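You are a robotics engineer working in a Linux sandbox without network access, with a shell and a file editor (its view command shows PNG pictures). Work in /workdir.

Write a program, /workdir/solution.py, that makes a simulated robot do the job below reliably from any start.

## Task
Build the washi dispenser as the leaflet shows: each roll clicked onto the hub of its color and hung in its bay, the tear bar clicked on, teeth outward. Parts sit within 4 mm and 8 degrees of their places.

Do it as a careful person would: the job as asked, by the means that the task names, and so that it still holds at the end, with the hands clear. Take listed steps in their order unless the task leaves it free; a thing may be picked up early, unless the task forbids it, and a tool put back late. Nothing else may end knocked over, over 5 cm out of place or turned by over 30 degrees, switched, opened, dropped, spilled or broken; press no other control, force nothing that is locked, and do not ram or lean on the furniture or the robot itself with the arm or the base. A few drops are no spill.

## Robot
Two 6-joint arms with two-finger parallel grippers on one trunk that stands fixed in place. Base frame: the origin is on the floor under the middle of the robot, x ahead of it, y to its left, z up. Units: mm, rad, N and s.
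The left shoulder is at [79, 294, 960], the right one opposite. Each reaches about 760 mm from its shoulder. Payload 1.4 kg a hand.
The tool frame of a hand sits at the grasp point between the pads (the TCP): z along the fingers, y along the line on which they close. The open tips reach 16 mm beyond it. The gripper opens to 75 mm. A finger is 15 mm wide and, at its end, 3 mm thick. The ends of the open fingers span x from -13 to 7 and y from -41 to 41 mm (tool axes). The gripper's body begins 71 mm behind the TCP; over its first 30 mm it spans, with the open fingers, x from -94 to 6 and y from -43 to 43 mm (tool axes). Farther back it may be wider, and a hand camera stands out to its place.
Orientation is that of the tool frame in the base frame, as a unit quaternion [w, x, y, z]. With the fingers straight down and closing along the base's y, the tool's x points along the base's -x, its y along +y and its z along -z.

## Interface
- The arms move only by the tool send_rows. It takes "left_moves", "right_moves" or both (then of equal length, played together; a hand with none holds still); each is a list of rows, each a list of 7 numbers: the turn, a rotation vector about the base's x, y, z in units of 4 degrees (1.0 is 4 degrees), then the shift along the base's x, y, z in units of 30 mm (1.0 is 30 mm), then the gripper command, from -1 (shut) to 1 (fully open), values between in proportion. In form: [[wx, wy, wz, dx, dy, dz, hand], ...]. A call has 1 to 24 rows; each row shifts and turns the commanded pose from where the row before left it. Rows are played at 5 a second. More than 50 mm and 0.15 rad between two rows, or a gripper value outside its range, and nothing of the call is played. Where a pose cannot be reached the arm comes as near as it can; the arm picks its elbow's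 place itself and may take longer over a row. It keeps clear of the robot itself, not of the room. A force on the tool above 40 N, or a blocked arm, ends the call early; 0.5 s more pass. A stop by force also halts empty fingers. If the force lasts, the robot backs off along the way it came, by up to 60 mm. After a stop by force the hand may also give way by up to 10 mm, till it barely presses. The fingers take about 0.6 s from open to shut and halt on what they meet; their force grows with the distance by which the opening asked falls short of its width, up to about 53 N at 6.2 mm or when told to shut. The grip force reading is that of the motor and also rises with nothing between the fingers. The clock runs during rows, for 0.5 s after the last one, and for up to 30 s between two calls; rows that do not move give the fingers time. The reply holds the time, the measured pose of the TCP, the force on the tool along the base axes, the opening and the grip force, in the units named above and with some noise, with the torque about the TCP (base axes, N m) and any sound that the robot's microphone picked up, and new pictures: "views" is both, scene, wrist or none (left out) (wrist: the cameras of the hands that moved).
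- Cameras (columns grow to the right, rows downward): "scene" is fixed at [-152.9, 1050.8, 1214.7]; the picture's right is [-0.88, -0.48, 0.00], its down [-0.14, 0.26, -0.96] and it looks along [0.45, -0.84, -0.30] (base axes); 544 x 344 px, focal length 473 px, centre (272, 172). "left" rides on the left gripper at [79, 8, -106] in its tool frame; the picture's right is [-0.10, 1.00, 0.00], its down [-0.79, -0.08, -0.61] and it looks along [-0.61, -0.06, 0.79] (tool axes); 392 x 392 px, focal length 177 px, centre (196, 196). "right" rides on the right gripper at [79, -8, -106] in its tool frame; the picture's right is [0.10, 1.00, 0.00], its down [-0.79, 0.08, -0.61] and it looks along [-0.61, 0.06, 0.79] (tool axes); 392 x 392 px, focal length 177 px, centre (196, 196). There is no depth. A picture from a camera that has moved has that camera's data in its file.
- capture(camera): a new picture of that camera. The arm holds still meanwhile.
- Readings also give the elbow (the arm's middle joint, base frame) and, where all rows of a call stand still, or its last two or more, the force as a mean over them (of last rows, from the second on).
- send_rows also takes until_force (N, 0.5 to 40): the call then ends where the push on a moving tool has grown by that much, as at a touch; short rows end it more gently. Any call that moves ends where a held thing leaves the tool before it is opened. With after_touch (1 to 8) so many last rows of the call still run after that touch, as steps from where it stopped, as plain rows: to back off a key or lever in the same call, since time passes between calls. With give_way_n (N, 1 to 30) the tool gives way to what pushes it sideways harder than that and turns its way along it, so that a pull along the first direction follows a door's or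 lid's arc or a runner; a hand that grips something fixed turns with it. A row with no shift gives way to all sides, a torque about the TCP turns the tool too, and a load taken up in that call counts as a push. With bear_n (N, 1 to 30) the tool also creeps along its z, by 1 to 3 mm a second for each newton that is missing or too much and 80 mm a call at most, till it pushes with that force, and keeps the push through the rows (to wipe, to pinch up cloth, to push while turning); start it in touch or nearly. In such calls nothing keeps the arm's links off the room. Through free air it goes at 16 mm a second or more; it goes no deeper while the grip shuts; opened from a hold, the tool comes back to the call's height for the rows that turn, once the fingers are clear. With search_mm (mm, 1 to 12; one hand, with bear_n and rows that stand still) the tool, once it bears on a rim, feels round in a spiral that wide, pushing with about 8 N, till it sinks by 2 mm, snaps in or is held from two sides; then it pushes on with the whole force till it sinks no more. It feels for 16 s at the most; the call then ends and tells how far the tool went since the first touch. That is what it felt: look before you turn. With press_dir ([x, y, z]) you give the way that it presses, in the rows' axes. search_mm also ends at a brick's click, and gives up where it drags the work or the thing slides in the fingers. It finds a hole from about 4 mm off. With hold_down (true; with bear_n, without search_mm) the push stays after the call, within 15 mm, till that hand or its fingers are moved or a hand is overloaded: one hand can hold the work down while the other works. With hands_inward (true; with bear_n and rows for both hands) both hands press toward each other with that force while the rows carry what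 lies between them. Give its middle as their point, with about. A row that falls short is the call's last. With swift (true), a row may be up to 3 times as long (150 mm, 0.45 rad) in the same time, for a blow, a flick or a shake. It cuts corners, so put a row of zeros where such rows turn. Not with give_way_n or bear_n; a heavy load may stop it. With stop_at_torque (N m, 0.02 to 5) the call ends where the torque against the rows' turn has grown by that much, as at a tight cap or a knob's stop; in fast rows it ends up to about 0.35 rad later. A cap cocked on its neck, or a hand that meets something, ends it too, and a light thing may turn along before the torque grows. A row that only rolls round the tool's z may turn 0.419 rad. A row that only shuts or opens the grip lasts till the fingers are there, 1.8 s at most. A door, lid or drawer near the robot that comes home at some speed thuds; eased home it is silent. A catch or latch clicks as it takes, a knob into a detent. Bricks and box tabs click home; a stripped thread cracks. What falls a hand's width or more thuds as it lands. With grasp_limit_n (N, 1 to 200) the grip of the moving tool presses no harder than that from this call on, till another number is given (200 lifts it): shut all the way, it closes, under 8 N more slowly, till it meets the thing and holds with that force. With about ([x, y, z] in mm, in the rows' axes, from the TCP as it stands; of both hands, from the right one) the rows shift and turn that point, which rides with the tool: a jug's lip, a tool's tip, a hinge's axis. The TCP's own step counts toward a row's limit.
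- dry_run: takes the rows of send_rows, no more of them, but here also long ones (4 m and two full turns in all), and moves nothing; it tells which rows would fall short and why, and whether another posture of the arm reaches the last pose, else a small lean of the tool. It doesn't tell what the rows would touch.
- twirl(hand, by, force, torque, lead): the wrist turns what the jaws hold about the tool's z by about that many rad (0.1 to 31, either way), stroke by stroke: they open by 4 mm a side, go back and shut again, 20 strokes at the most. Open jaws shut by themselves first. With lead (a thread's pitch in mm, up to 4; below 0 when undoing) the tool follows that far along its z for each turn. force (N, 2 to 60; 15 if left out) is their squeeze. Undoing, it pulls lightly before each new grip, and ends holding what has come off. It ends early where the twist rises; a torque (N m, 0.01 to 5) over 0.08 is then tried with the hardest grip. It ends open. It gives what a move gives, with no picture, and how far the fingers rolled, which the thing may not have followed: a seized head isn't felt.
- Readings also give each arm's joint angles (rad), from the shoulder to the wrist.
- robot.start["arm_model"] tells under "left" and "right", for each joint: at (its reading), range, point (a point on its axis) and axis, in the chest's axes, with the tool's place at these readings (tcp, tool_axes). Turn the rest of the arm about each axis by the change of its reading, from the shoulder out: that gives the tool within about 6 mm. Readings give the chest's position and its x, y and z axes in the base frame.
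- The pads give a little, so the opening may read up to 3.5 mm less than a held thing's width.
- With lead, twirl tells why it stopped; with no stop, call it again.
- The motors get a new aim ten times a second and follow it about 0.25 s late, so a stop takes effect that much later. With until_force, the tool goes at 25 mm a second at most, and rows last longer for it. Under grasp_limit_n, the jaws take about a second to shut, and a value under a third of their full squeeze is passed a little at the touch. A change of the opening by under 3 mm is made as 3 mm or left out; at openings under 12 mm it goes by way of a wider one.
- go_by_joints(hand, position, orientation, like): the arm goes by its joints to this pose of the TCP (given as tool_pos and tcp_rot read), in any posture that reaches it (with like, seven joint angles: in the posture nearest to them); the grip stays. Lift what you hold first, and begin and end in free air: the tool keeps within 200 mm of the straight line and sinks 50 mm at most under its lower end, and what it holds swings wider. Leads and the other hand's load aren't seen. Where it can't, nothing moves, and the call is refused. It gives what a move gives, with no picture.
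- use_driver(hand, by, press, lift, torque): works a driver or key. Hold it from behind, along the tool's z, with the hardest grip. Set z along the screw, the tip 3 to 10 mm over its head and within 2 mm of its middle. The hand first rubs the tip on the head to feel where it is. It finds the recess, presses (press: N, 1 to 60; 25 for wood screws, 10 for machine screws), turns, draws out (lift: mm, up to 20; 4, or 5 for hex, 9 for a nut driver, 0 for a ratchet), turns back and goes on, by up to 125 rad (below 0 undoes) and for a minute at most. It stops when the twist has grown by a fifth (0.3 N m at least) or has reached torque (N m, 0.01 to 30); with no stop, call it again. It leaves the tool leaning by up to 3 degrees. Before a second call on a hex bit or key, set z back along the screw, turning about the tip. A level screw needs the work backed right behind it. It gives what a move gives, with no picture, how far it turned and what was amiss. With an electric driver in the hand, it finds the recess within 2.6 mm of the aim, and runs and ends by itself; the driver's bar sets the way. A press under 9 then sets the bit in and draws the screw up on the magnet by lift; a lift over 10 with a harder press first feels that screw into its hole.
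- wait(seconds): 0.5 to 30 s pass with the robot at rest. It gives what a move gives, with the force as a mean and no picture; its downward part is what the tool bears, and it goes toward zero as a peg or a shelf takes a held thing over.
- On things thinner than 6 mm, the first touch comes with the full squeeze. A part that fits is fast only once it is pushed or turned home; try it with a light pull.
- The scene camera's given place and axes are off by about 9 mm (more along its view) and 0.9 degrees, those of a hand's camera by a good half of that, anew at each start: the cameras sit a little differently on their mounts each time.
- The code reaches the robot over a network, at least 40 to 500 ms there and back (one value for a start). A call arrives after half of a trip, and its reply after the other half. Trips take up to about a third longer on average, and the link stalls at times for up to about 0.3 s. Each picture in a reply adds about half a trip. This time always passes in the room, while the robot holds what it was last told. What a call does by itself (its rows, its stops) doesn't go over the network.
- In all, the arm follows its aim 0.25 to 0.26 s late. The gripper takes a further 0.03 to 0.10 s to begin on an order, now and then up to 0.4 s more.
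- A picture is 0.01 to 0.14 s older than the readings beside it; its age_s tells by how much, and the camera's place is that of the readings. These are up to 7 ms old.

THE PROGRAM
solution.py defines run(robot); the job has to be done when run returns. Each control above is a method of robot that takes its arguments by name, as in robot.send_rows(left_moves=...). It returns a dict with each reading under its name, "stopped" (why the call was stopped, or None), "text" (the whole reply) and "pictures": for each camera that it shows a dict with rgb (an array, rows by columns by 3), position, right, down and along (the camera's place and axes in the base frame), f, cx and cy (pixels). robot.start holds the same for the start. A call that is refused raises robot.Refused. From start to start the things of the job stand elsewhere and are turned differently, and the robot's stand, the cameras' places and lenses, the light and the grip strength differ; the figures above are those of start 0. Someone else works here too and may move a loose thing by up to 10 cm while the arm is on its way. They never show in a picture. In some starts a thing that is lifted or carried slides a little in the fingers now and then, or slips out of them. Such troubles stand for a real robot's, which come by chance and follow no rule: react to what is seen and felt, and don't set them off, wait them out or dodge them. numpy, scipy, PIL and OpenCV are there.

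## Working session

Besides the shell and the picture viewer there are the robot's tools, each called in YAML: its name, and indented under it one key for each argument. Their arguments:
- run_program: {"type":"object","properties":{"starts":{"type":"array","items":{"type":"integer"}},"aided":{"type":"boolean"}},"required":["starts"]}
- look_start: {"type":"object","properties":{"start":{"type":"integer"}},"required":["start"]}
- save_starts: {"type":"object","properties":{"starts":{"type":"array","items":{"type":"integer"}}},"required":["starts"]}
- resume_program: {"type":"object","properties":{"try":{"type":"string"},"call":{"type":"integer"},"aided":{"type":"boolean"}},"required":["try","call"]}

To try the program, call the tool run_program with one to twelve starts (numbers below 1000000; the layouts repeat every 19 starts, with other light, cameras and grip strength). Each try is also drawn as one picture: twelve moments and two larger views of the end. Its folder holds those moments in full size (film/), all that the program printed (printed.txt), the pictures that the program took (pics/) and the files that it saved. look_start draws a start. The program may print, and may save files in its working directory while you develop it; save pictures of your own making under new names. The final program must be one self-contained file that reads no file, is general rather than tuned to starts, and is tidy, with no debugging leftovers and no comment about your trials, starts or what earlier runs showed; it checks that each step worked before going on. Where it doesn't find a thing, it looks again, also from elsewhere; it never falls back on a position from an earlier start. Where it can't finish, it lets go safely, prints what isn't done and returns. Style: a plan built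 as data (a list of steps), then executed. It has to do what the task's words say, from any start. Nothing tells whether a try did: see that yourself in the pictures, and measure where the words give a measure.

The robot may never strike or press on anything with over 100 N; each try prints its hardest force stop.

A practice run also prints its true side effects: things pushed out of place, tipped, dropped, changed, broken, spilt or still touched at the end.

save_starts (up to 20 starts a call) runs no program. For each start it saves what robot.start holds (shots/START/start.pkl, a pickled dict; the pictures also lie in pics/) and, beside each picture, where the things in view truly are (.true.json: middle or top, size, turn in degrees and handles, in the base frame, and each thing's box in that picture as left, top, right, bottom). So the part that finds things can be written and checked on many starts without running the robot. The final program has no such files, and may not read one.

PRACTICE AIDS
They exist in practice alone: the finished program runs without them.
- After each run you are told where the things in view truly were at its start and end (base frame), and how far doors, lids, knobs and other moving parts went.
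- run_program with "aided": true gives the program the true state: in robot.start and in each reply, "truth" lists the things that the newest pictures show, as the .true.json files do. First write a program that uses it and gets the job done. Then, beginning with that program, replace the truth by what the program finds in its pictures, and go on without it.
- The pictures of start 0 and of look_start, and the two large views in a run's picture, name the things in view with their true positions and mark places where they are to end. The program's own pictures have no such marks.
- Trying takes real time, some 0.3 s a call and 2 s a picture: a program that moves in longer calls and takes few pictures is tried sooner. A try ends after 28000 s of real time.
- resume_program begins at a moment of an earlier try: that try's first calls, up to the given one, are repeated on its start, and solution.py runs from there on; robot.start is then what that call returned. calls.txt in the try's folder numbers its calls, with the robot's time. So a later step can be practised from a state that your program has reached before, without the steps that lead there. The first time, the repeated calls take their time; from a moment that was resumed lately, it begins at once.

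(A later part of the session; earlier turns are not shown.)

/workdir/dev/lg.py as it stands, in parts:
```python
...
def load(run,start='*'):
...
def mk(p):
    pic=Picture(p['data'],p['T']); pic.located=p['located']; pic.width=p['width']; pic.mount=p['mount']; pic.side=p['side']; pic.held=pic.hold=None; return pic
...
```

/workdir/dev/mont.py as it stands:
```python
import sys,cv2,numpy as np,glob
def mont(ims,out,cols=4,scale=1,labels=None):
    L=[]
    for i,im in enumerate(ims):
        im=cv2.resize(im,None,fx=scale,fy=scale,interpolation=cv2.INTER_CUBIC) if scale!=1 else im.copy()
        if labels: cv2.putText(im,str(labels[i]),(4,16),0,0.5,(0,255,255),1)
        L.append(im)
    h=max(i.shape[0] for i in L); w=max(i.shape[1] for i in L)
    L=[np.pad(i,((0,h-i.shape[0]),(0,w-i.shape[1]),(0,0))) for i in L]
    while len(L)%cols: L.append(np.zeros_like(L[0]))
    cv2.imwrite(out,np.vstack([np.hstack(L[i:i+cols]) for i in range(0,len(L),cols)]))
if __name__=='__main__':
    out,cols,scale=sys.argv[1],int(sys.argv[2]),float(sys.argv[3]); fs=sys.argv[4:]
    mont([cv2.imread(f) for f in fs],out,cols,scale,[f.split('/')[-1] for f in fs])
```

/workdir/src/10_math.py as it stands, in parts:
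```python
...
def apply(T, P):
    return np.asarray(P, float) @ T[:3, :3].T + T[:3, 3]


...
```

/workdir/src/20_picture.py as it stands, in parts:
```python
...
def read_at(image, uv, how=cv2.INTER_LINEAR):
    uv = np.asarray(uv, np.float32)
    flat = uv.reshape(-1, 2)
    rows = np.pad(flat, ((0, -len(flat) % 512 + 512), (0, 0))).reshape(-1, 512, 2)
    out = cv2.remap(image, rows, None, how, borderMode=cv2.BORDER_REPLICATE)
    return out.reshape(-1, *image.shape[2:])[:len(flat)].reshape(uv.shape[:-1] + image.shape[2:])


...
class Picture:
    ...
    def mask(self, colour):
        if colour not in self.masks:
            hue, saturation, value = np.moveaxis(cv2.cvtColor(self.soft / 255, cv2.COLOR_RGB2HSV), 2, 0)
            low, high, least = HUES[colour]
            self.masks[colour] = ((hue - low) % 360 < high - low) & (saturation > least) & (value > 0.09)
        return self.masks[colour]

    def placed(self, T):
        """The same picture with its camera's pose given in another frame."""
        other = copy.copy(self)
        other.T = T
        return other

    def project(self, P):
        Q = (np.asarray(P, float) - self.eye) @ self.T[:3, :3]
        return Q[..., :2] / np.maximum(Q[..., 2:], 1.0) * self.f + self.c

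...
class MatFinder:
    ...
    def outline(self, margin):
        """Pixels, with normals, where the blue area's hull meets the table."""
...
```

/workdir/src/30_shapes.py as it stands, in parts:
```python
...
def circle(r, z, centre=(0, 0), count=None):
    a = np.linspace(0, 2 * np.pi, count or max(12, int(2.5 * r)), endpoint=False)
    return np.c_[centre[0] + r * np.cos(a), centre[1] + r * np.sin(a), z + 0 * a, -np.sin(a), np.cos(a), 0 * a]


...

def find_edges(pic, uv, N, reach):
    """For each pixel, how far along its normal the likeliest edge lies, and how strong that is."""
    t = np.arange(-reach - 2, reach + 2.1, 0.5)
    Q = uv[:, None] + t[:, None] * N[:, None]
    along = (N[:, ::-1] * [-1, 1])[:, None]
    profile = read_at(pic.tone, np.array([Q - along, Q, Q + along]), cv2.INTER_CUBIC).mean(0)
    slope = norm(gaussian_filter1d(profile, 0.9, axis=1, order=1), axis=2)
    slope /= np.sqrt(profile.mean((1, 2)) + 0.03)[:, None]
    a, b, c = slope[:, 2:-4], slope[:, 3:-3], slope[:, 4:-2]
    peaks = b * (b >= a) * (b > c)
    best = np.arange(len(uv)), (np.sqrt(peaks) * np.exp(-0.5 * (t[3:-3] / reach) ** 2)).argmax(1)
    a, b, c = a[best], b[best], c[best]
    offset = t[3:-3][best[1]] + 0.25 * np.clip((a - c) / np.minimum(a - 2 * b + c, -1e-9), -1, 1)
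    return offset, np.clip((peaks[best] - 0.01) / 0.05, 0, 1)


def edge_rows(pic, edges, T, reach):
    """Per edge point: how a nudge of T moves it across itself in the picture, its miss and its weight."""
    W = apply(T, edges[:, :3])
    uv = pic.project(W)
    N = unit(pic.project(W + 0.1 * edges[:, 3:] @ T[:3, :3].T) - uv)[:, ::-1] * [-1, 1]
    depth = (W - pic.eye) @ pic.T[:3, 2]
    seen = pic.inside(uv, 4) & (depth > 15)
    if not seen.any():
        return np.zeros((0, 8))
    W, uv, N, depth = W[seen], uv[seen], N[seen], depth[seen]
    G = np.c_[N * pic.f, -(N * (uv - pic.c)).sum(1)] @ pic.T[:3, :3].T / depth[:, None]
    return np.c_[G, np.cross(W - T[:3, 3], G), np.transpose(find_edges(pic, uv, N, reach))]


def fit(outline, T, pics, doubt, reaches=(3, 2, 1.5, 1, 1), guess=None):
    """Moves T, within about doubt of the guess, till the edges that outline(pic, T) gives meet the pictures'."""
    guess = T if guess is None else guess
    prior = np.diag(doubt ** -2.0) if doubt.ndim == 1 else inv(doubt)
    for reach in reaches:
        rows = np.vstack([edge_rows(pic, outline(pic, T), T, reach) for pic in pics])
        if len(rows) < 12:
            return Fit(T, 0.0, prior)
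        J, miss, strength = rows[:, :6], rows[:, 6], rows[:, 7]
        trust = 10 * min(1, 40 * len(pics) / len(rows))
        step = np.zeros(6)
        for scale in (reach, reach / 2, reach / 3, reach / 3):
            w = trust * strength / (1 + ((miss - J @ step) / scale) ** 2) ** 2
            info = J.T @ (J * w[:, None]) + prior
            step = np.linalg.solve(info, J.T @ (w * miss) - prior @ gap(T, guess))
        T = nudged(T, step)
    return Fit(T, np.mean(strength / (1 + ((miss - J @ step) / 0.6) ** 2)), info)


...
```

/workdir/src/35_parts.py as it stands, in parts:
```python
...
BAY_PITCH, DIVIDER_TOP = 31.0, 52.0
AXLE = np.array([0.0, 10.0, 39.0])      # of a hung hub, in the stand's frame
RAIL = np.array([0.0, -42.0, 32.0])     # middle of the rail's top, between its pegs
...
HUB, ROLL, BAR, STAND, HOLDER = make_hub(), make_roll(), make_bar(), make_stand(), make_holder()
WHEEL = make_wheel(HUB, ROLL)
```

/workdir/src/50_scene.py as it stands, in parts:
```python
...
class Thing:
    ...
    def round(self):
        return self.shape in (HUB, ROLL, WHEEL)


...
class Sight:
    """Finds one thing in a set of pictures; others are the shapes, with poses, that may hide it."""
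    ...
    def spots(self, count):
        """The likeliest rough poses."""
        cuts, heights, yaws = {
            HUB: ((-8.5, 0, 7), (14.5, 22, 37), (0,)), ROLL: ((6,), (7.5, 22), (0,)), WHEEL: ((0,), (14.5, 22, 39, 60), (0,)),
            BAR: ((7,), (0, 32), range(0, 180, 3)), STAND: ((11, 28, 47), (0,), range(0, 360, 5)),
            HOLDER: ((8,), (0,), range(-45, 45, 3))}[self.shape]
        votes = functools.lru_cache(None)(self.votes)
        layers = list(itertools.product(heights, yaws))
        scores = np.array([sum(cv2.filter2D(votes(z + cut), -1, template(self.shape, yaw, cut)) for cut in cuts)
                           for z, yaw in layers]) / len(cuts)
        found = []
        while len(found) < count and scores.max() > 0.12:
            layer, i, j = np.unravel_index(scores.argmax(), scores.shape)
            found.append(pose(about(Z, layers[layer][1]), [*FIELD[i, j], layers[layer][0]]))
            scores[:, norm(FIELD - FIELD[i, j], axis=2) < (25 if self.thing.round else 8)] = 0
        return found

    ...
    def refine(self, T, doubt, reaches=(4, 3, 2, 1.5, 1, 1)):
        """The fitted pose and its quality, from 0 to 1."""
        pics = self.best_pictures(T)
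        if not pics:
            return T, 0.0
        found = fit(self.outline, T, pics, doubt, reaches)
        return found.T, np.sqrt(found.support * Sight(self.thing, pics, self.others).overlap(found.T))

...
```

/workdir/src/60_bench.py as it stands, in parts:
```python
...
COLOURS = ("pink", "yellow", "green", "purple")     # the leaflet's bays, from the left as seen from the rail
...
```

run_program:
  starts: [5]

```text
start 5: the program ran to its end; ended at 946 s after 627 calls; force stops 0; side effects: none; picture: runs/012_start5/film.png
truly, at the start (base frame, mm): dispenser stand middle [430.0, -15.0, 774.0], turned -87.0 degrees; pink hub middle [446.0, 143.0, 763.0], turned -10.0 degrees; yellow hub middle [372.0, 177.0, 763.0], turned 22.0 degrees; green hub middle [361.0, 337.0, 762.0], turned 164.0 degrees; purple hub middle [349.0, 238.0, 762.0], turned 119.0 degrees; pink washi roll middle [336.0, -21.0, 755.0], turned -93.0 degrees; yellow washi roll middle [341.0, -208.0, 755.0], turned -110.0 degrees; green washi roll middle [306.0, -114.0, 755.0], turned -55.0 degrees; purple washi roll middle [435.0, -263.0, 755.0], turned 114.0 degrees; tear bar middle [520.0, -94.0, 752.0], turned 86.0 degrees; blue work mat middle [412.0, 17.0, 744.0], turned -91.0 degrees; hub holder middle [454.0, 221.0, 752.0], turned -91.0 degrees; washi dispenser leaflet middle [732.0, 85.0, 873.0], turned -86.0 degrees
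truly, at the end (base frame, mm): dispenser stand middle [430.0, -15.0, 774.0], turned -87.0 degrees; pink hub middle [439.0, 32.0, 788.0], turned -177.0 degrees; yellow hub middle [440.0, 0.0, 788.0], turned -177.0 degrees; purple hub middle [443.0, -61.0, 788.0], turned 3.0 degrees; pink washi roll middle [439.0, 32.0, 788.0], turned -177.0 degrees; yellow washi roll middle [440.0, 0.0, 788.0], turned 3.0 degrees; green washi roll middle [442.0, -30.0, 788.0], turned -177.0 degrees; purple washi roll middle [443.0, -61.0, 788.0], turned -177.0 degrees; tear bar middle [387.0, -17.0, 785.0], turned -87.0 degrees; mounting board middle [400.0, -680.0, 901.0], turned -90.0 degrees; hub holder middle [454.0, 221.0, 752.0], turned -91.0 degrees; glue tin middle [600.0, -680.0, 909.0], turned 180.0 degrees; cats drawer middle [424.0, -763.0, 770.0], slid to 0.0 (shut 0.0, open 302.0)
truly, parts that move: cats drawer slides from 0 (shut) to 302 (open) mm: 0 at the start, 0 to 0 on the way, 0 at the end
Trouble: the pink roll on its hub has slid too far in the fingers
The dispenser is built.
```

View /workdir/runs/012_start5/film.png

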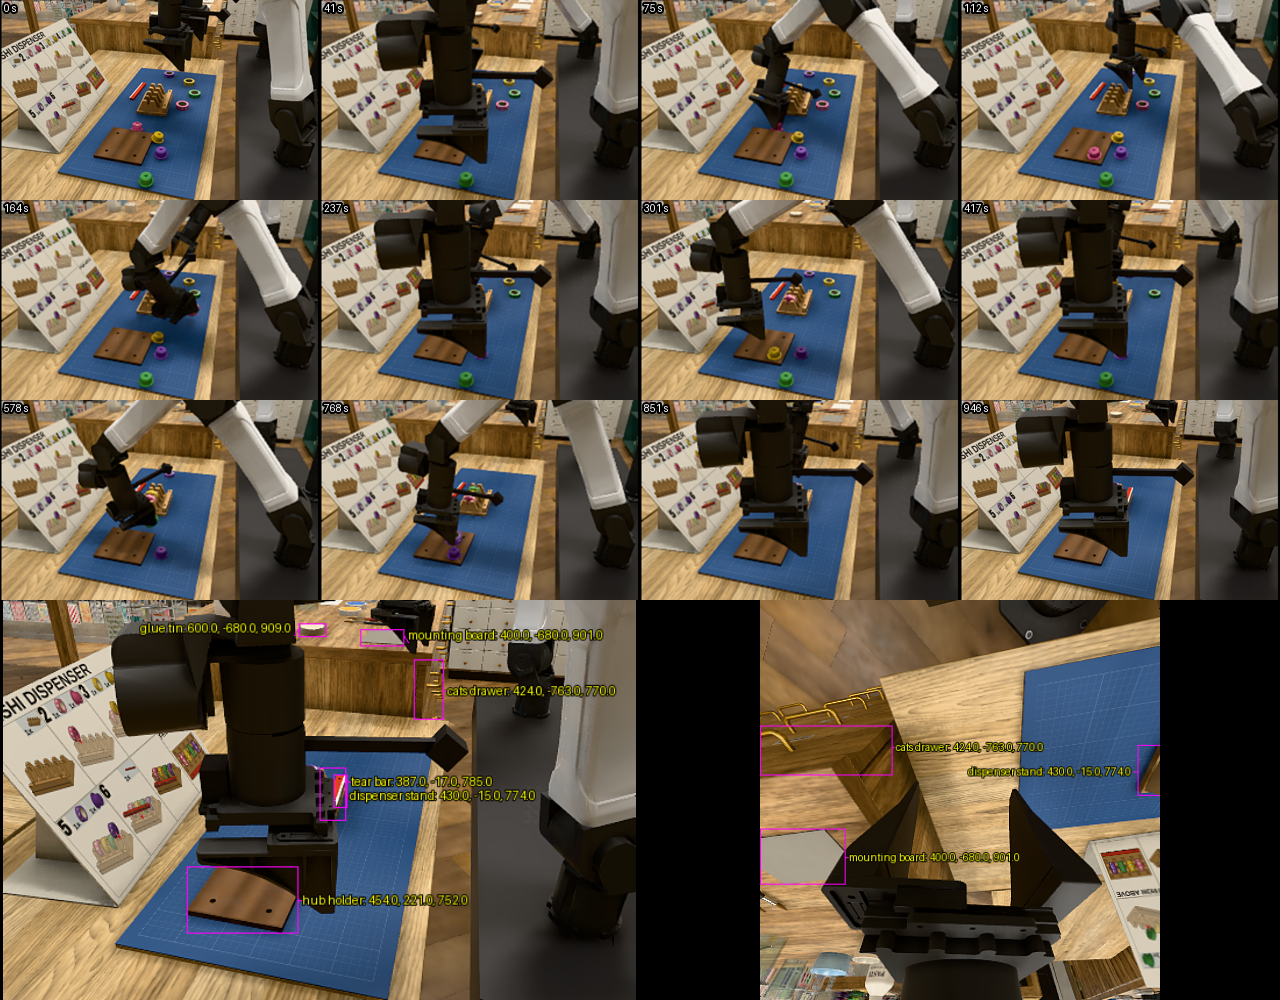

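```bash
cd /workdir; cp -r src src_v1; grep "STEP\|TROUBLE\|EXTRA\|goal\|final\|wriggle\|ready\|choose\|rest\|pass" runs/012_start5/dbg.txt | sed 's/np.float64//g' | cut -c1-170 | head -60
```

```text
c0 STEP find the parts 0.0
c22 STEP stand the pink hub in the holder 24.1
c27 ready pink hub [('left', [1.5, 0.7, 0.6, 1.0, 2.0]), ('right', [])]
c27 choose pink hub -0.55 ('left', (0.6), 28.2, 45.2, array([ 0.17,  0.  , -0.98]), array([-2.89,  0.  , 11.8 ]))
c40 goal pink hub -0.61 [ 40. -40.  18.] tool z [-0.05 -0.19 -0.98]
c56 STEP click the pink roll onto its hub 106.2
c60 ready pink roll [('left', [1.6, 0.9, 0.7, 1.1, 2.1]), ('right', [])]
c60 choose pink roll -0.66 ('left', (0.7), 44, 61.0, array([ 0.17,  0.  , -0.98]), array([-2.89,  0.  , 11.5 ]))
c70 goal pink roll -0.42 [-0.  0.  0.] tool z [ 0.18 -0.   -0.98]
c86 EXTRA {'heard': 'snap'}
c90 STEP hang the pink roll in its bay 151.1
c90 ready pink roll on its hub [('left', [1.1]), ('right', [1.2])]
c90 rest pink roll on its hub -50 False
c90 pass 6 328 -2.1 [-119.44   50.03   56.13] axis [0.49 0.47 0.73] giver [-0.42 -0.34 -0.84] taker [ 0.31  0.69 -0.65]
c110 ready pink roll on its hub [('left', [1.1]), ('right', [1.2])]
c110 goal pink roll on its hub -1.2 [-46.5  10.   49. ] tool z [ 0.3   0.03 -0.95]
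c113 goal pink roll on its hub -2.6 [-46.5  10.   49. ] tool z [ 0.29  0.03 -0.96]
c125 TROUBLE the pink roll on its hub has slid too far in the fingers
c128 STEP hang the pink roll in its bay 209.2
c128 ready pink roll on its hub [('left', [1.1]), ('right', [1.2])]
c128 rest pink roll on its hub -50 False
c128 pass 12 329 -2.45 [ 77.05 -72.12  80.75] axis [-0.99 -0.17  0.  ] giver [-0.17  0.88 -0.44] taker [ 0.16 -0.91 -0.38]
c130 ready pink roll on its hub [('left', [1.1]), ('right', [1.2])]
c130 goal pink roll on its hub -1.67 [-46.5  10.   49. ] tool z [ 0.34  0.01 -0.94]
c153 STEP stand the yellow hub in the holder 209.2
c159 ready yellow hub [('left', [1.5, 0.7, 0.6, 1.0, 2.0]), ('right', [2.7])]
c159 choose yellow hub -0.55 ('left', (0.6), 28.2, 45.2, array([ 0.17,  0.  , -0.98]), array([-2.89,  0.  , 11.8 ]))
c172 goal yellow hub -0.28 [ 40. -40.  18.] tool z [ 0.18  0.05 -0.98]
c192 STEP click the yellow roll onto its hub 303.4
c197 ready yellow roll [('left', [1.6, 0.9, 0.7, 1.1, 2.1]), ('right', [])]
c197 choose yellow roll -2.12 ('left', (2.1), 44, 61.0, array([-0.  , -0.5 , -0.87]), array([ 0.  ,  6.37, 11.56]))
c213 goal yellow roll -0.91 [ 0. -0.  0.] tool z [ 0.48  0.13 -0.87]
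c232 EXTRA {'heard': 'snap'}
c236 STEP hang the yellow roll in its bay 367.0
c236 ready yellow roll on its hub [('left', [1.2]), ('right', [1.2])]
c236 rest yellow roll on its hub -50 False
c236 pass 4 109 -2.38 [-126.7    45.29   60.78] axis [0.26 0.38 0.89] giver [-0.34 -0.77 -0.54] taker [-0.02  0.92 -0.39]
c254 ready yellow roll on its hub [('left', [1.2]), ('right', [1.2])]
c254 goal yellow roll on its hub -1.25 [-15.5  10.   49. ] tool z [ 0.22  0.03 -0.98]
c286 STEP stand the green hub in the holder 404.6
c292 ready green hub [('left', [1.5, 0.7, 0.6, 1.0, 2.0]), ('right', [])]
c292 choose green hub -0.55 ('left', (0.6), 28.2, 45.2, array([ 0.17,  0.  , -0.98]), array([-2.89,  0.  , 11.8 ]))
c301 goal green hub -0.22 [ 40. -40.  18.] tool z [-0.04 -0.17 -0.98]
c323 STEP click the green roll onto its hub 500.3
c328 ready green roll [('left', [1.6, 0.9, 0.7, 1.1, 2.1]), ('right', [])]
c328 choose green roll -0.66 ('left', (0.7), 44, 61.0, array([ 0.15,  0.09, -0.98]), array([-2.51, -1.45, 11.5 ]))
c340 goal green roll -0.38 [0. 0. 0.] tool z [-0.05 -0.17 -0.98]
c363 EXTRA {'heard': 'snap'}
c367 STEP hang the green roll in its bay 566.1
c367 ready green roll on its hub [('left', [1.2]), ('right', [1.2])]
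c367 rest green roll on its hub -50 False
c367 pass 6 348 -2.1 [  5.67 126.86  55.72] axis [0.23 0.42 0.88] giver [-0.19 -0.27 -0.94] taker [ 0.23  0.85 -0.47]
c385 ready green roll on its hub [('left', [1.2]), ('right', [1.2])]
c385 goal green roll on its hub -1.33 [15.5 10.  49. ] tool z [ 0.26  0.01 -0.97]
c411 STEP stand the purple hub in the holder 606.8
c417 ready purple hub [('left', [1.5, 0.7, 0.6, 1.0, 2.0]), ('right', [])]
c417 choose purple hub -0.55 ('left', (0.6), 28.2, 45.2, array([ 0.17,  0.  , -0.98]), array([-2.89,  0.  , 11.8 ]))
c427 goal purple hub -0.39 [ 40. -40.  18.] tool z [ 0.04 -0.17 -0.99]
c444 STEP click the purple roll onto its hub 692.5
c449 ready purple roll [('left', [1.6, 0.9, 0.7, 1.1, 2.1]), ('right', [])]
```

```bash
cd /workdir; awk '{n=substr($1,2)+0} n>=90 && n<=153' runs/012_start5/dbg.txt | sed 's/np.float64//g; s/roll on its hub/wheel/' | grep -v travel | cut -c1-150
```

```text
c90 feel pink wheel [-0.58 -0.08 12.8 ] [ 0.08 -0.   -0.09  0.    0.08 -0.  ] 0.8 42.6
c90 STEP hang the pink roll in its bay 151.1
c90 stand room [0.49]
c90 ready pink wheel [('left', [1.1]), ('right', [1.2])]
c90 rest pink wheel -50 False
c90 pass 6 328 -2.1 [-119.44   50.03   56.13] axis [0.49 0.47 0.73] giver [-0.42 -0.34 -0.84] taker [ 0.31  0.69 -0.65]
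c92 feel pink wheel [-0.42 -0.1  12.56] [ 0.16 -0.02 -0.24  0.04  0.   -0.01] 0.83 42.6
c95 offered True [ 0.05 -0.11  0.03 -0.34 -0.58  0.59] 0.62
c100 offered True [ 0.17  0.29  0.19 -1.48 -0.1   1.03] 0.61
c106 closed 18.5 19 51.7 [-0.08 -0.16  0.53]
c110 feel pink wheel [-3.36 -0.18 27.49] [-2.59 -0.18  1.5   1.32 17.22 -2.32] 0.65 18.5
c110 ready pink wheel [('left', [1.1]), ('right', [1.2])]
c110 goal pink wheel -1.2 [-46.5  10.   49. ] tool z [ 0.3   0.03 -0.95]
c113 feel pink wheel [-1.91 -0.13 23.99] [ 1.46  0.05 -3.5  -0.05 -0.29  0.75] 0.7 18.2
c113 confirm stand [ 18.64 -31.47  -0.02] moved [-0.12  0.   -0.   -0.   -0.    0.05] 0.84
c113 above True [-5.16  1.02  8.33  0.15 -0.33 -0.34]
c113 goal pink wheel -2.6 [-46.5  10.   49. ] tool z [ 0.29  0.03 -0.96]
c115 feel pink wheel [-1.26 -0.14 23.08] [ 0.65 -0.01 -0.9  -0.26  0.23 -0.04] 0.68 18.2
c115 confirm stand [ 18.68 -31.52  -0.02] moved [ 0.04 -0.05 -0.   -0.   -0.    0.02] 0.84
c115 above True [-1.38 -0.18  7.49  0.2   0.19  0.03]
c121 feel pink wheel [-1.14 -0.12 21.68] [ 0.12  0.02 -1.41 -0.31  0.23  0.12] 0.66 17.9
c121 confirm stand [ 18.64 -31.52  -0.02] moved [-0.04  0.01 -0.   -0.   -0.   -0.02] 0.84
c121 above True [-0.82 -0.88  0.57  0.24  0.23 -0.06]
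c125 feel pink wheel [-2.23  0.01 20.58] [-1.1   0.14 -1.09 -1.03  0.77  0.51] 0.67 17.9
c125 confirm stand [ 18.66 -31.56  -0.02] moved [ 0.02 -0.05 -0.   -0.   -0.   -0.02] 0.84
c125 above True [ 1.28 -0.66  0.68  1.18  0.78 -0.03]
c125 TROUBLE the pink wheel has slid too far in the fingers
c128 STEP hang the pink roll in its bay 209.2
c128 stand room [0.5]
c128 ready pink wheel [('left', [1.1]), ('right', [1.2])]
c128 rest pink wheel -50 False
c128 pass 12 329 -2.45 [ 77.05 -72.12  80.75] axis [-0.99 -0.17  0.  ] giver [-0.17  0.88 -0.44] taker [ 0.16 -0.91 -0.38]
c130 feel pink wheel [-2.42  0.13 26.05] [-0.19  0.12  5.46  0.67 16.75 -0.23] 0.72 17.9
c130 ready pink wheel [('left', [1.1]), ('right', [1.2])]
c130 goal pink wheel -1.67 [-46.5  10.   49. ] tool z [ 0.34  0.01 -0.94]
c132 feel pink wheel [-1.29  0.13 25.23] [ 1.13 -0.01 -0.82 -0.34  0.21  0.02] 0.67 17.9
c132 confirm stand [ 18.61 -31.54  -0.02] moved [-0.04  0.02 -0.   -0.   -0.   -0.  ] 0.83
c132 above True [-2.98 -0.82  4.76  0.17  0.44 -0.12]
c138 feel pink wheel [-1.7   0.07 25.49] [-0.41 -0.05  0.26  0.21 -0.13  0.  ] 0.66 17.9
c138 confirm stand [ 18.61 -31.54  -0.02] moved [-0.01 -0.   -0.   -0.   -0.    0.03] 0.83
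c138 above True [ 0.01 -1.24 -1.5  -0.34 -0.25  0.09]
c140 feel pink wheel [-1.78  0.04 25.55] [-0.08 -0.03  0.06  0.07 -0.04 -0.01] 0.67 17.9
c140 confirm stand [ 18.61 -31.56  -0.02] moved [ 0.   -0.02 -0.   -0.   -0.   -0.02] 0.83
c140 above True [ 0.06  0.17 -0.1  -0.06 -0.2   0.18]
c141 lower 30 [-0.07 -0.98 30.26 -0.14 -0.18  0.09] [-0.2  0.7  0.3]
c142 lower 25 [-0.08 -0.93 26.09 -0.02 -0.29  0.11] [ 0.5  1.3 -0.1]
c143 lower 20 [-0.58 -0.66 21.5  -0.02 -0.29  0.11] [-0.5  0.7  0.5]
c144 lower 15 [-0.15 -0.88 16.31 -0.13 -0.29  0.09] [-0.6  0.2  0.1]
c145 lower 10 [-0.35 -0.63 11.12 -0.02 -0.28  0.11] [-0.2  0.7  0.9]
c146 lower 5 [-0.23 -0.86  6.44 -0.02 -0.28  0.11] [-1.1 -1.1  0.6]
c147 lower 0 [-0.22 -0.78  1.65 -0.02 -0.28  0.11] [-0.1  0.4  0.2]
c153 confirm stand [ 18.74 -31.52  -0.02] moved [ 0.13  0.04 -0.    0.    0.   -0.04] 0.83
c153 confirm pink wheel [26.33 15.54 39.88] moved [0.25 0.07 0.9  1.43 0.07 0.44] 0.54
c153 STEP stand the yellow hub in the holder 209.2
c153 stand room [0.66]
```

```bash
cd /workdir; cat > tmp/t.py <<'E'
exec(open('/workdir/dev/lg.py').read())
log,P=load(12,5)
ims=[]
for c in (100,110,125,140,254,385):
    p=[p for p in P if p['call']==c][-1]; pic=mk(p).placed(p['mount'])
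    if c==100:
        im=p['data']['rgb'][60:260,100:300,::-1]; ims.append(cv2.resize(im,(600,600),interpolation=cv2.INTER_CUBIC)); continue
    n=0
    for name,kw,r in log[1:]:
        n+=not name.startswith('note')
        if name=='note:feel' and n==c: hold=kw['hold']
    sg=Sight(Thing('','pink',WHEEL),[pic],[]); E=sg.outline(pic,hold); uv=pic.project(apply(hold,E[:,:3])); x0,y0=(uv.min(0)-12).astype(int); z=600/80
    im=(255*(pic.rgb[y0:y0+80,x0-10:x0+70,::-1]/255.)**0.75).astype(np.uint8); im=cv2.resize(im,None,fx=z,fy=z,interpolation=cv2.INTER_CUBIC)
    for u,v in uv: cv2.circle(im,(int((u-x0+10.5)*z),int((v-y0+.5)*z)),2,(255,255,0),-1)
    ims.append(im)
mont(ims,'/workdir/tmp/a.png',3)
E
python3 tmp/t.py
```

```text
(no output)
```

View /workdir/tmp/a.png

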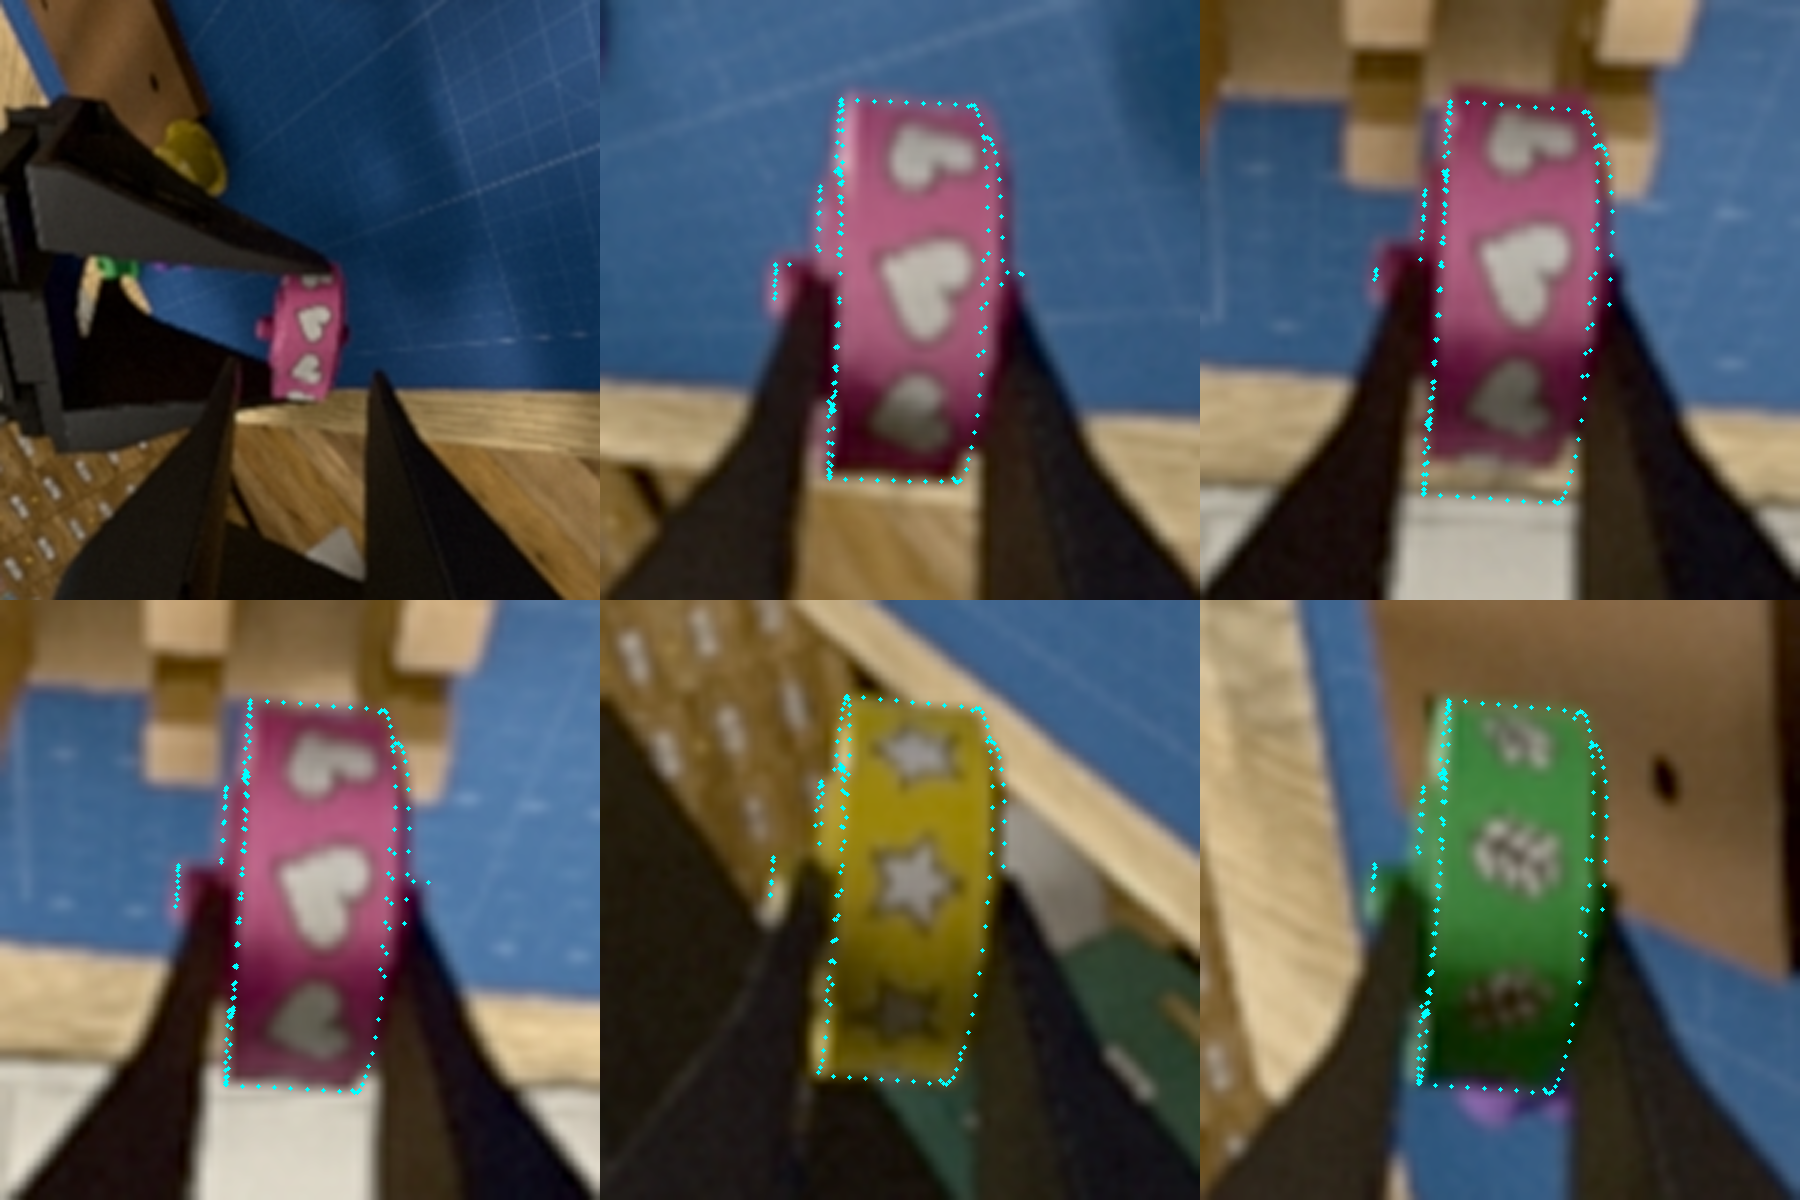

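```bash
cd /workdir; cat > dev/ed.py <<'E'
def sub(f,a,b,n=1):
    f='/workdir/'+f; s=open(f).read(); assert a in s,(f,a); open(f,'w').write(s.replace(a,b) if n==0 else s.replace(a,b,n))
def cut(f,a,b,new):
    f='/workdir/'+f; s=open(f).read(); i=s.index(a); j=s.index(b,i) if b else len(s); open(f,'w').write(s[:i]+new+s[j:])
E
python3 - <<'E'
exec(open('/workdir/dev/ed.py').read())
f='src/20_picture.py'
sub(f,'''    def placed(self, T):''','''    def nearness(self, colour):
        """One on and beside the colour's area, and little farther away."""
        if ("near", colour) not in self.masks:
            away = cv2.distanceTransform((~self.mask(colour)).astype(np.uint8), cv2.DIST_L2, 3).clip(0, 20)
            self.masks["near", colour] = 0.08 + 0.92 * np.exp(-(away / 2.2) ** 2)
        return self.masks["near", colour]

    def placed(self, T):''')
f='src/30_shapes.py'
sub(f,'def find_edges(pic, uv, N, reach):\n    """For each pixel, how far along its normal the likeliest edge lies, and how strong that is."""','def find_edges(pic, uv, N, reach, colour):\n    """For each pixel, how far along its normal the likeliest edge (of that colour) lies, and how strong it is."""')
sub(f,"    peaks = b * (b >= a) * (b > c)\n","    peaks = b * (b >= a) * (b > c)\n    if colour:\n        peaks = np.minimum(peaks, 0.1) * read_at(pic.nearness(colour), Q[:, 3:-3]) + 0.02 * peaks\n")
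sub(f,"def edge_rows(pic, edges, T, reach):","def edge_rows(pic, edges, T, reach, colour=None):")
sub(f,"find_edges(pic, uv, N, reach))]","find_edges(pic, uv, N, reach, colour))]")
sub(f,"guess=None):","guess=None, colour=None):")
sub(f,"edge_rows(pic, outline(pic, T), T, reach)","edge_rows(pic, outline(pic, T), T, reach, colour)")
sub('src/50_scene.py',"found = fit(self.outline, T, pics, doubt, reaches)","found = fit(self.outline, T, pics, doubt, reaches, colour=self.thing.round and self.thing.colour)")
sub('src/35_parts.py',"10.0, 39.0]","10.0, 40.0]")
sub('src/50_scene.py',"22, 39, 60","22, 40, 60")
E
cat > tmp/t.py <<'E'
exec(open('/workdir/dev/lg.py').read())
log,P=load(12,5); n=0; last=None; cols=iter(COLOURS)
fe=find_edges
for name,kw,r in log[1:]:
    n+=not name.startswith('note')
    if name=='note:feel' and ('hub' in kw['shape'] or 'roll' in kw['shape']):
        p=[p for p in P if p['call']==n][-1]; pic=mk(p).placed(p['mount']); nm=kw['shape']; sh=WHEEL if 'on its' in nm else HUB if 'hub' in nm else ROLL
        key=(nm,p['side'])
        if key!=last: anchor=kw['hold'].copy(); last=key
        if p['side']=='right' and sh is WHEEL: anchor[:3,3]=[-1,0,26]
        elif n>240: continue
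        out=[]
        for doubt in (np.array([2,.3,2,.015,.08,.015]),np.array([.7,.3,.7,.015,.05,.015])):
            T,q=Sight(Thing('',nm.split()[0],sh),[pic],[]).refine(anchor,doubt); out+=[T[:3,3],round(q,2)]
        print(n,nm[:12],p['side'][0],kw['hold'][:3,3],*out)
E
python3 tmp/t.py
```

```text
40 pink hub l [-2.04 -0.01 12.32] [-2.1  -0.03 12.4 ] 0.79 [-2.05 -0.01 12.34] 0.8
43 pink hub l [-2.16  0.03 12.43] [-2.13  0.02 12.38] 0.72 [-2.1   0.03 12.32] 0.72
47 pink hub l [-2.36  0.   12.81] [-2.43 -0.02 12.97] 0.7 [-2.19  0.   12.51] 0.69
70 pink roll l [-0.38 -0.05 12.48] [-0.32 -0.05 12.43] 0.66 [-0.33 -0.05 12.45] 0.66
72 pink roll l [-0.67 -0.08 12.86] [ 0.01  0.05 10.53] 0.52 [-0.69 -0.07 11.67] 0.49
78 pink roll l [-0.66 -0.08 12.89] [-0.57 -0.07 12.81] 0.6 [-0.47 -0.07 12.68] 0.59
90 pink roll on l [-0.58 -0.08 12.8 ] [-0.58 -0.08 12.81] 0.8 [-0.58 -0.09 12.8 ] 0.79
92 pink roll on l [-0.42 -0.1  12.56] [-0.41 -0.1  12.54] 0.83 [-0.48 -0.11 12.64] 0.83
110 pink roll on r [-3.36 -0.18 27.49] [-2.38 -0.16 25.87] 0.62 [-1.7  -0.19 25.57] 0.61
113 pink roll on r [-1.91 -0.13 23.99] [-1.82 -0.01 23.95] 0.65 [-2.1   0.06 25.3 ] 0.64
115 pink roll on r [-1.26 -0.14 23.08] [-1.55 -0.06 23.74] 0.66 [-2.01 -0.04 25.44] 0.64
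121 pink roll on r [-1.14 -0.12 21.68] [-1.93 -0.03 25.49] 0.62 [-1.34 -0.09 25.71] 0.61
125 pink roll on r [-2.23  0.01 20.58] [-1.72 -0.05 25.24] 0.61 [-1.31 -0.09 25.7 ] 0.61
130 pink roll on r [-2.42  0.13 26.05] [-2.1   0.08 25.56] 0.7 [-1.84  0.07 25.51] 0.7
132 pink roll on r [-1.29  0.13 25.23] [-0.82 -0.07 24.8 ] 0.65 [-1.22 -0.05 25.62] 0.65
138 pink roll on r [-1.7   0.07 25.49] [-2.23  0.   26.06] 0.64 [-1.42 -0.03 25.51] 0.63
140 pink roll on r [-1.78  0.04 25.55] [-1.52 -0.04 25.25] 0.66 [-1.56 -0.04 25.56] 0.66
172 yellow hub l [ 0.77 -0.06 12.79] [ 0.74 -0.09 12.84] 0.6 [ 0.78 -0.09 12.78] 0.6
174 yellow hub l [ 1.03 -0.09 12.46] [ 1.05 -0.1  12.4 ] 0.66 [ 0.9  -0.13 12.69] 0.66
180 yellow hub l [ 0.91 -0.12 12.64] [ 0.86 -0.14 12.75] 0.64 [ 0.83 -0.14 12.8 ] 0.64
183 yellow hub l [ 0.92 -0.1  12.63] [ 0.95 -0.08 12.54] 0.65 [ 0.86 -0.09 12.73] 0.65
213 yellow roll l [ 0.54 -0.04 12.34] [ 0.56 -0.04 12.32] 0.74 [ 0.56 -0.04 12.33] 0.74
216 yellow roll l [ 0.29 -0.16 12.7 ] [ 0.29 -0.16 12.7 ] 0.84 [ 0.39 -0.15 12.57] 0.84
222 yellow roll l [ 0.34 -0.13 12.71] [ 0.37 -0.11 12.66] 0.75 [ 0.46 -0.09 12.54] 0.75
225 yellow roll l [ 0.34 -0.14 12.65] [ 0.39 -0.12 12.59] 0.75 [ 0.45 -0.11 12.5 ] 0.75
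236 yellow roll  l [ 0.49 -0.14 12.43] [ 0.49 -0.13 12.47] 0.7 [ 0.5  -0.13 12.46] 0.7
239 yellow roll  l [ 0.42 -0.19 12.57] [ 0.47 -0.18 12.44] 0.62 [ 0.47 -0.17 12.44] 0.62
254 yellow roll  r [-4.62 -0.54 26.32] [-4.85 -0.35 26.78] 0.76 [-2.48 -0.51 25.03] 0.66
258 yellow roll  r [-4.67 -0.44 27.2 ] [-3.32 -0.28 26.24] 0.69 [-1.78 -0.31 25.69] 0.64
264 yellow roll  r [-5.25 -0.33 27.64] [-4.5  -0.21 26.79] 0.74 [-2.06 -0.26 25.6 ] 0.66
267 yellow roll  r [-5.48 -0.29 28.19] [-4.48 -0.24 27.09] 0.73 [-1.72 -0.27 25.92] 0.64
273 yellow roll  r [-5.56 -0.23 28.21] [-4.58 -0.18 26.88] 0.73 [-1.71 -0.24 25.88] 0.63
385 green roll o r [-2.    0.42 25.88] [-1.94  0.52 25.87] 0.68 [-1.66  0.52 25.72] 0.68
388 green roll o r [-2.5   0.19 26.26] [-2.45  0.1  26.15] 0.72 [-1.81  0.09 25.53] 0.72
394 green roll o r [-2.24  0.14 25.9 ] [-1.97  0.04 25.54] 0.72 [-1.75  0.03 25.49] 0.71
398 green roll o r [-2.   -0.   25.53] [-1.77 -0.05 25.19] 0.7 [-1.69 -0.06 25.45] 0.7
532 purple roll  r [-4.46  0.02 27.78] [-2.9  -0.05 25.86] 0.7 [-1.59 -0.12 25.48] 0.66
535 purple roll  r [-4.02  0.13 27.66] [-2.56  0.05 25.06] 0.67 [-1.5   0.02 25.53] 0.64
540 purple roll  r [-3.83  0.29 27.27] [-2.72  0.18 25.55] 0.68 [-1.79  0.11 25.38] 0.65
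546 purple roll  r [-3.62  0.23 27.12] [-2.72  0.09 25.87] 0.69 [-1.75  0.03 25.38] 0.66
```

```bash
cd /workdir; ls; wc -l src/*.py; cat dev/mk.sh; cat dev/ed.py
```

```text
__pycache__
dev
pics
runs
shots
solution.py
src
src_v1
start0
tmp
  169 src/10_math.py
  212 src/20_picture.py
  212 src/30_shapes.py
   58 src/35_parts.py
  177 src/40_arm.py
  161 src/50_scene.py
  227 src/60_bench.py
  230 src/65_grips.py
  207 src/70_hands.py
  223 src/80_job.py
 1876 total
cd /workdir; cat src/*.py $1 dev/rec.py > solution.py; python3 -m pyflakes solution.py 2>/dev/null | head; python3 -m py_compile solution.py
def sub(f,a,b,n=1):
    f='/workdir/'+f; s=open(f).read(); assert a in s,(f,a); open(f,'w').write(s.replace(a,b) if n==0 else s.replace(a,b,n))
def cut(f,a,b,new):
    f='/workdir/'+f; s=open(f).read(); i=s.index(a); j=s.index(b,i) if b else len(s); open(f,'w').write(s[:i]+new+s[j:])
```

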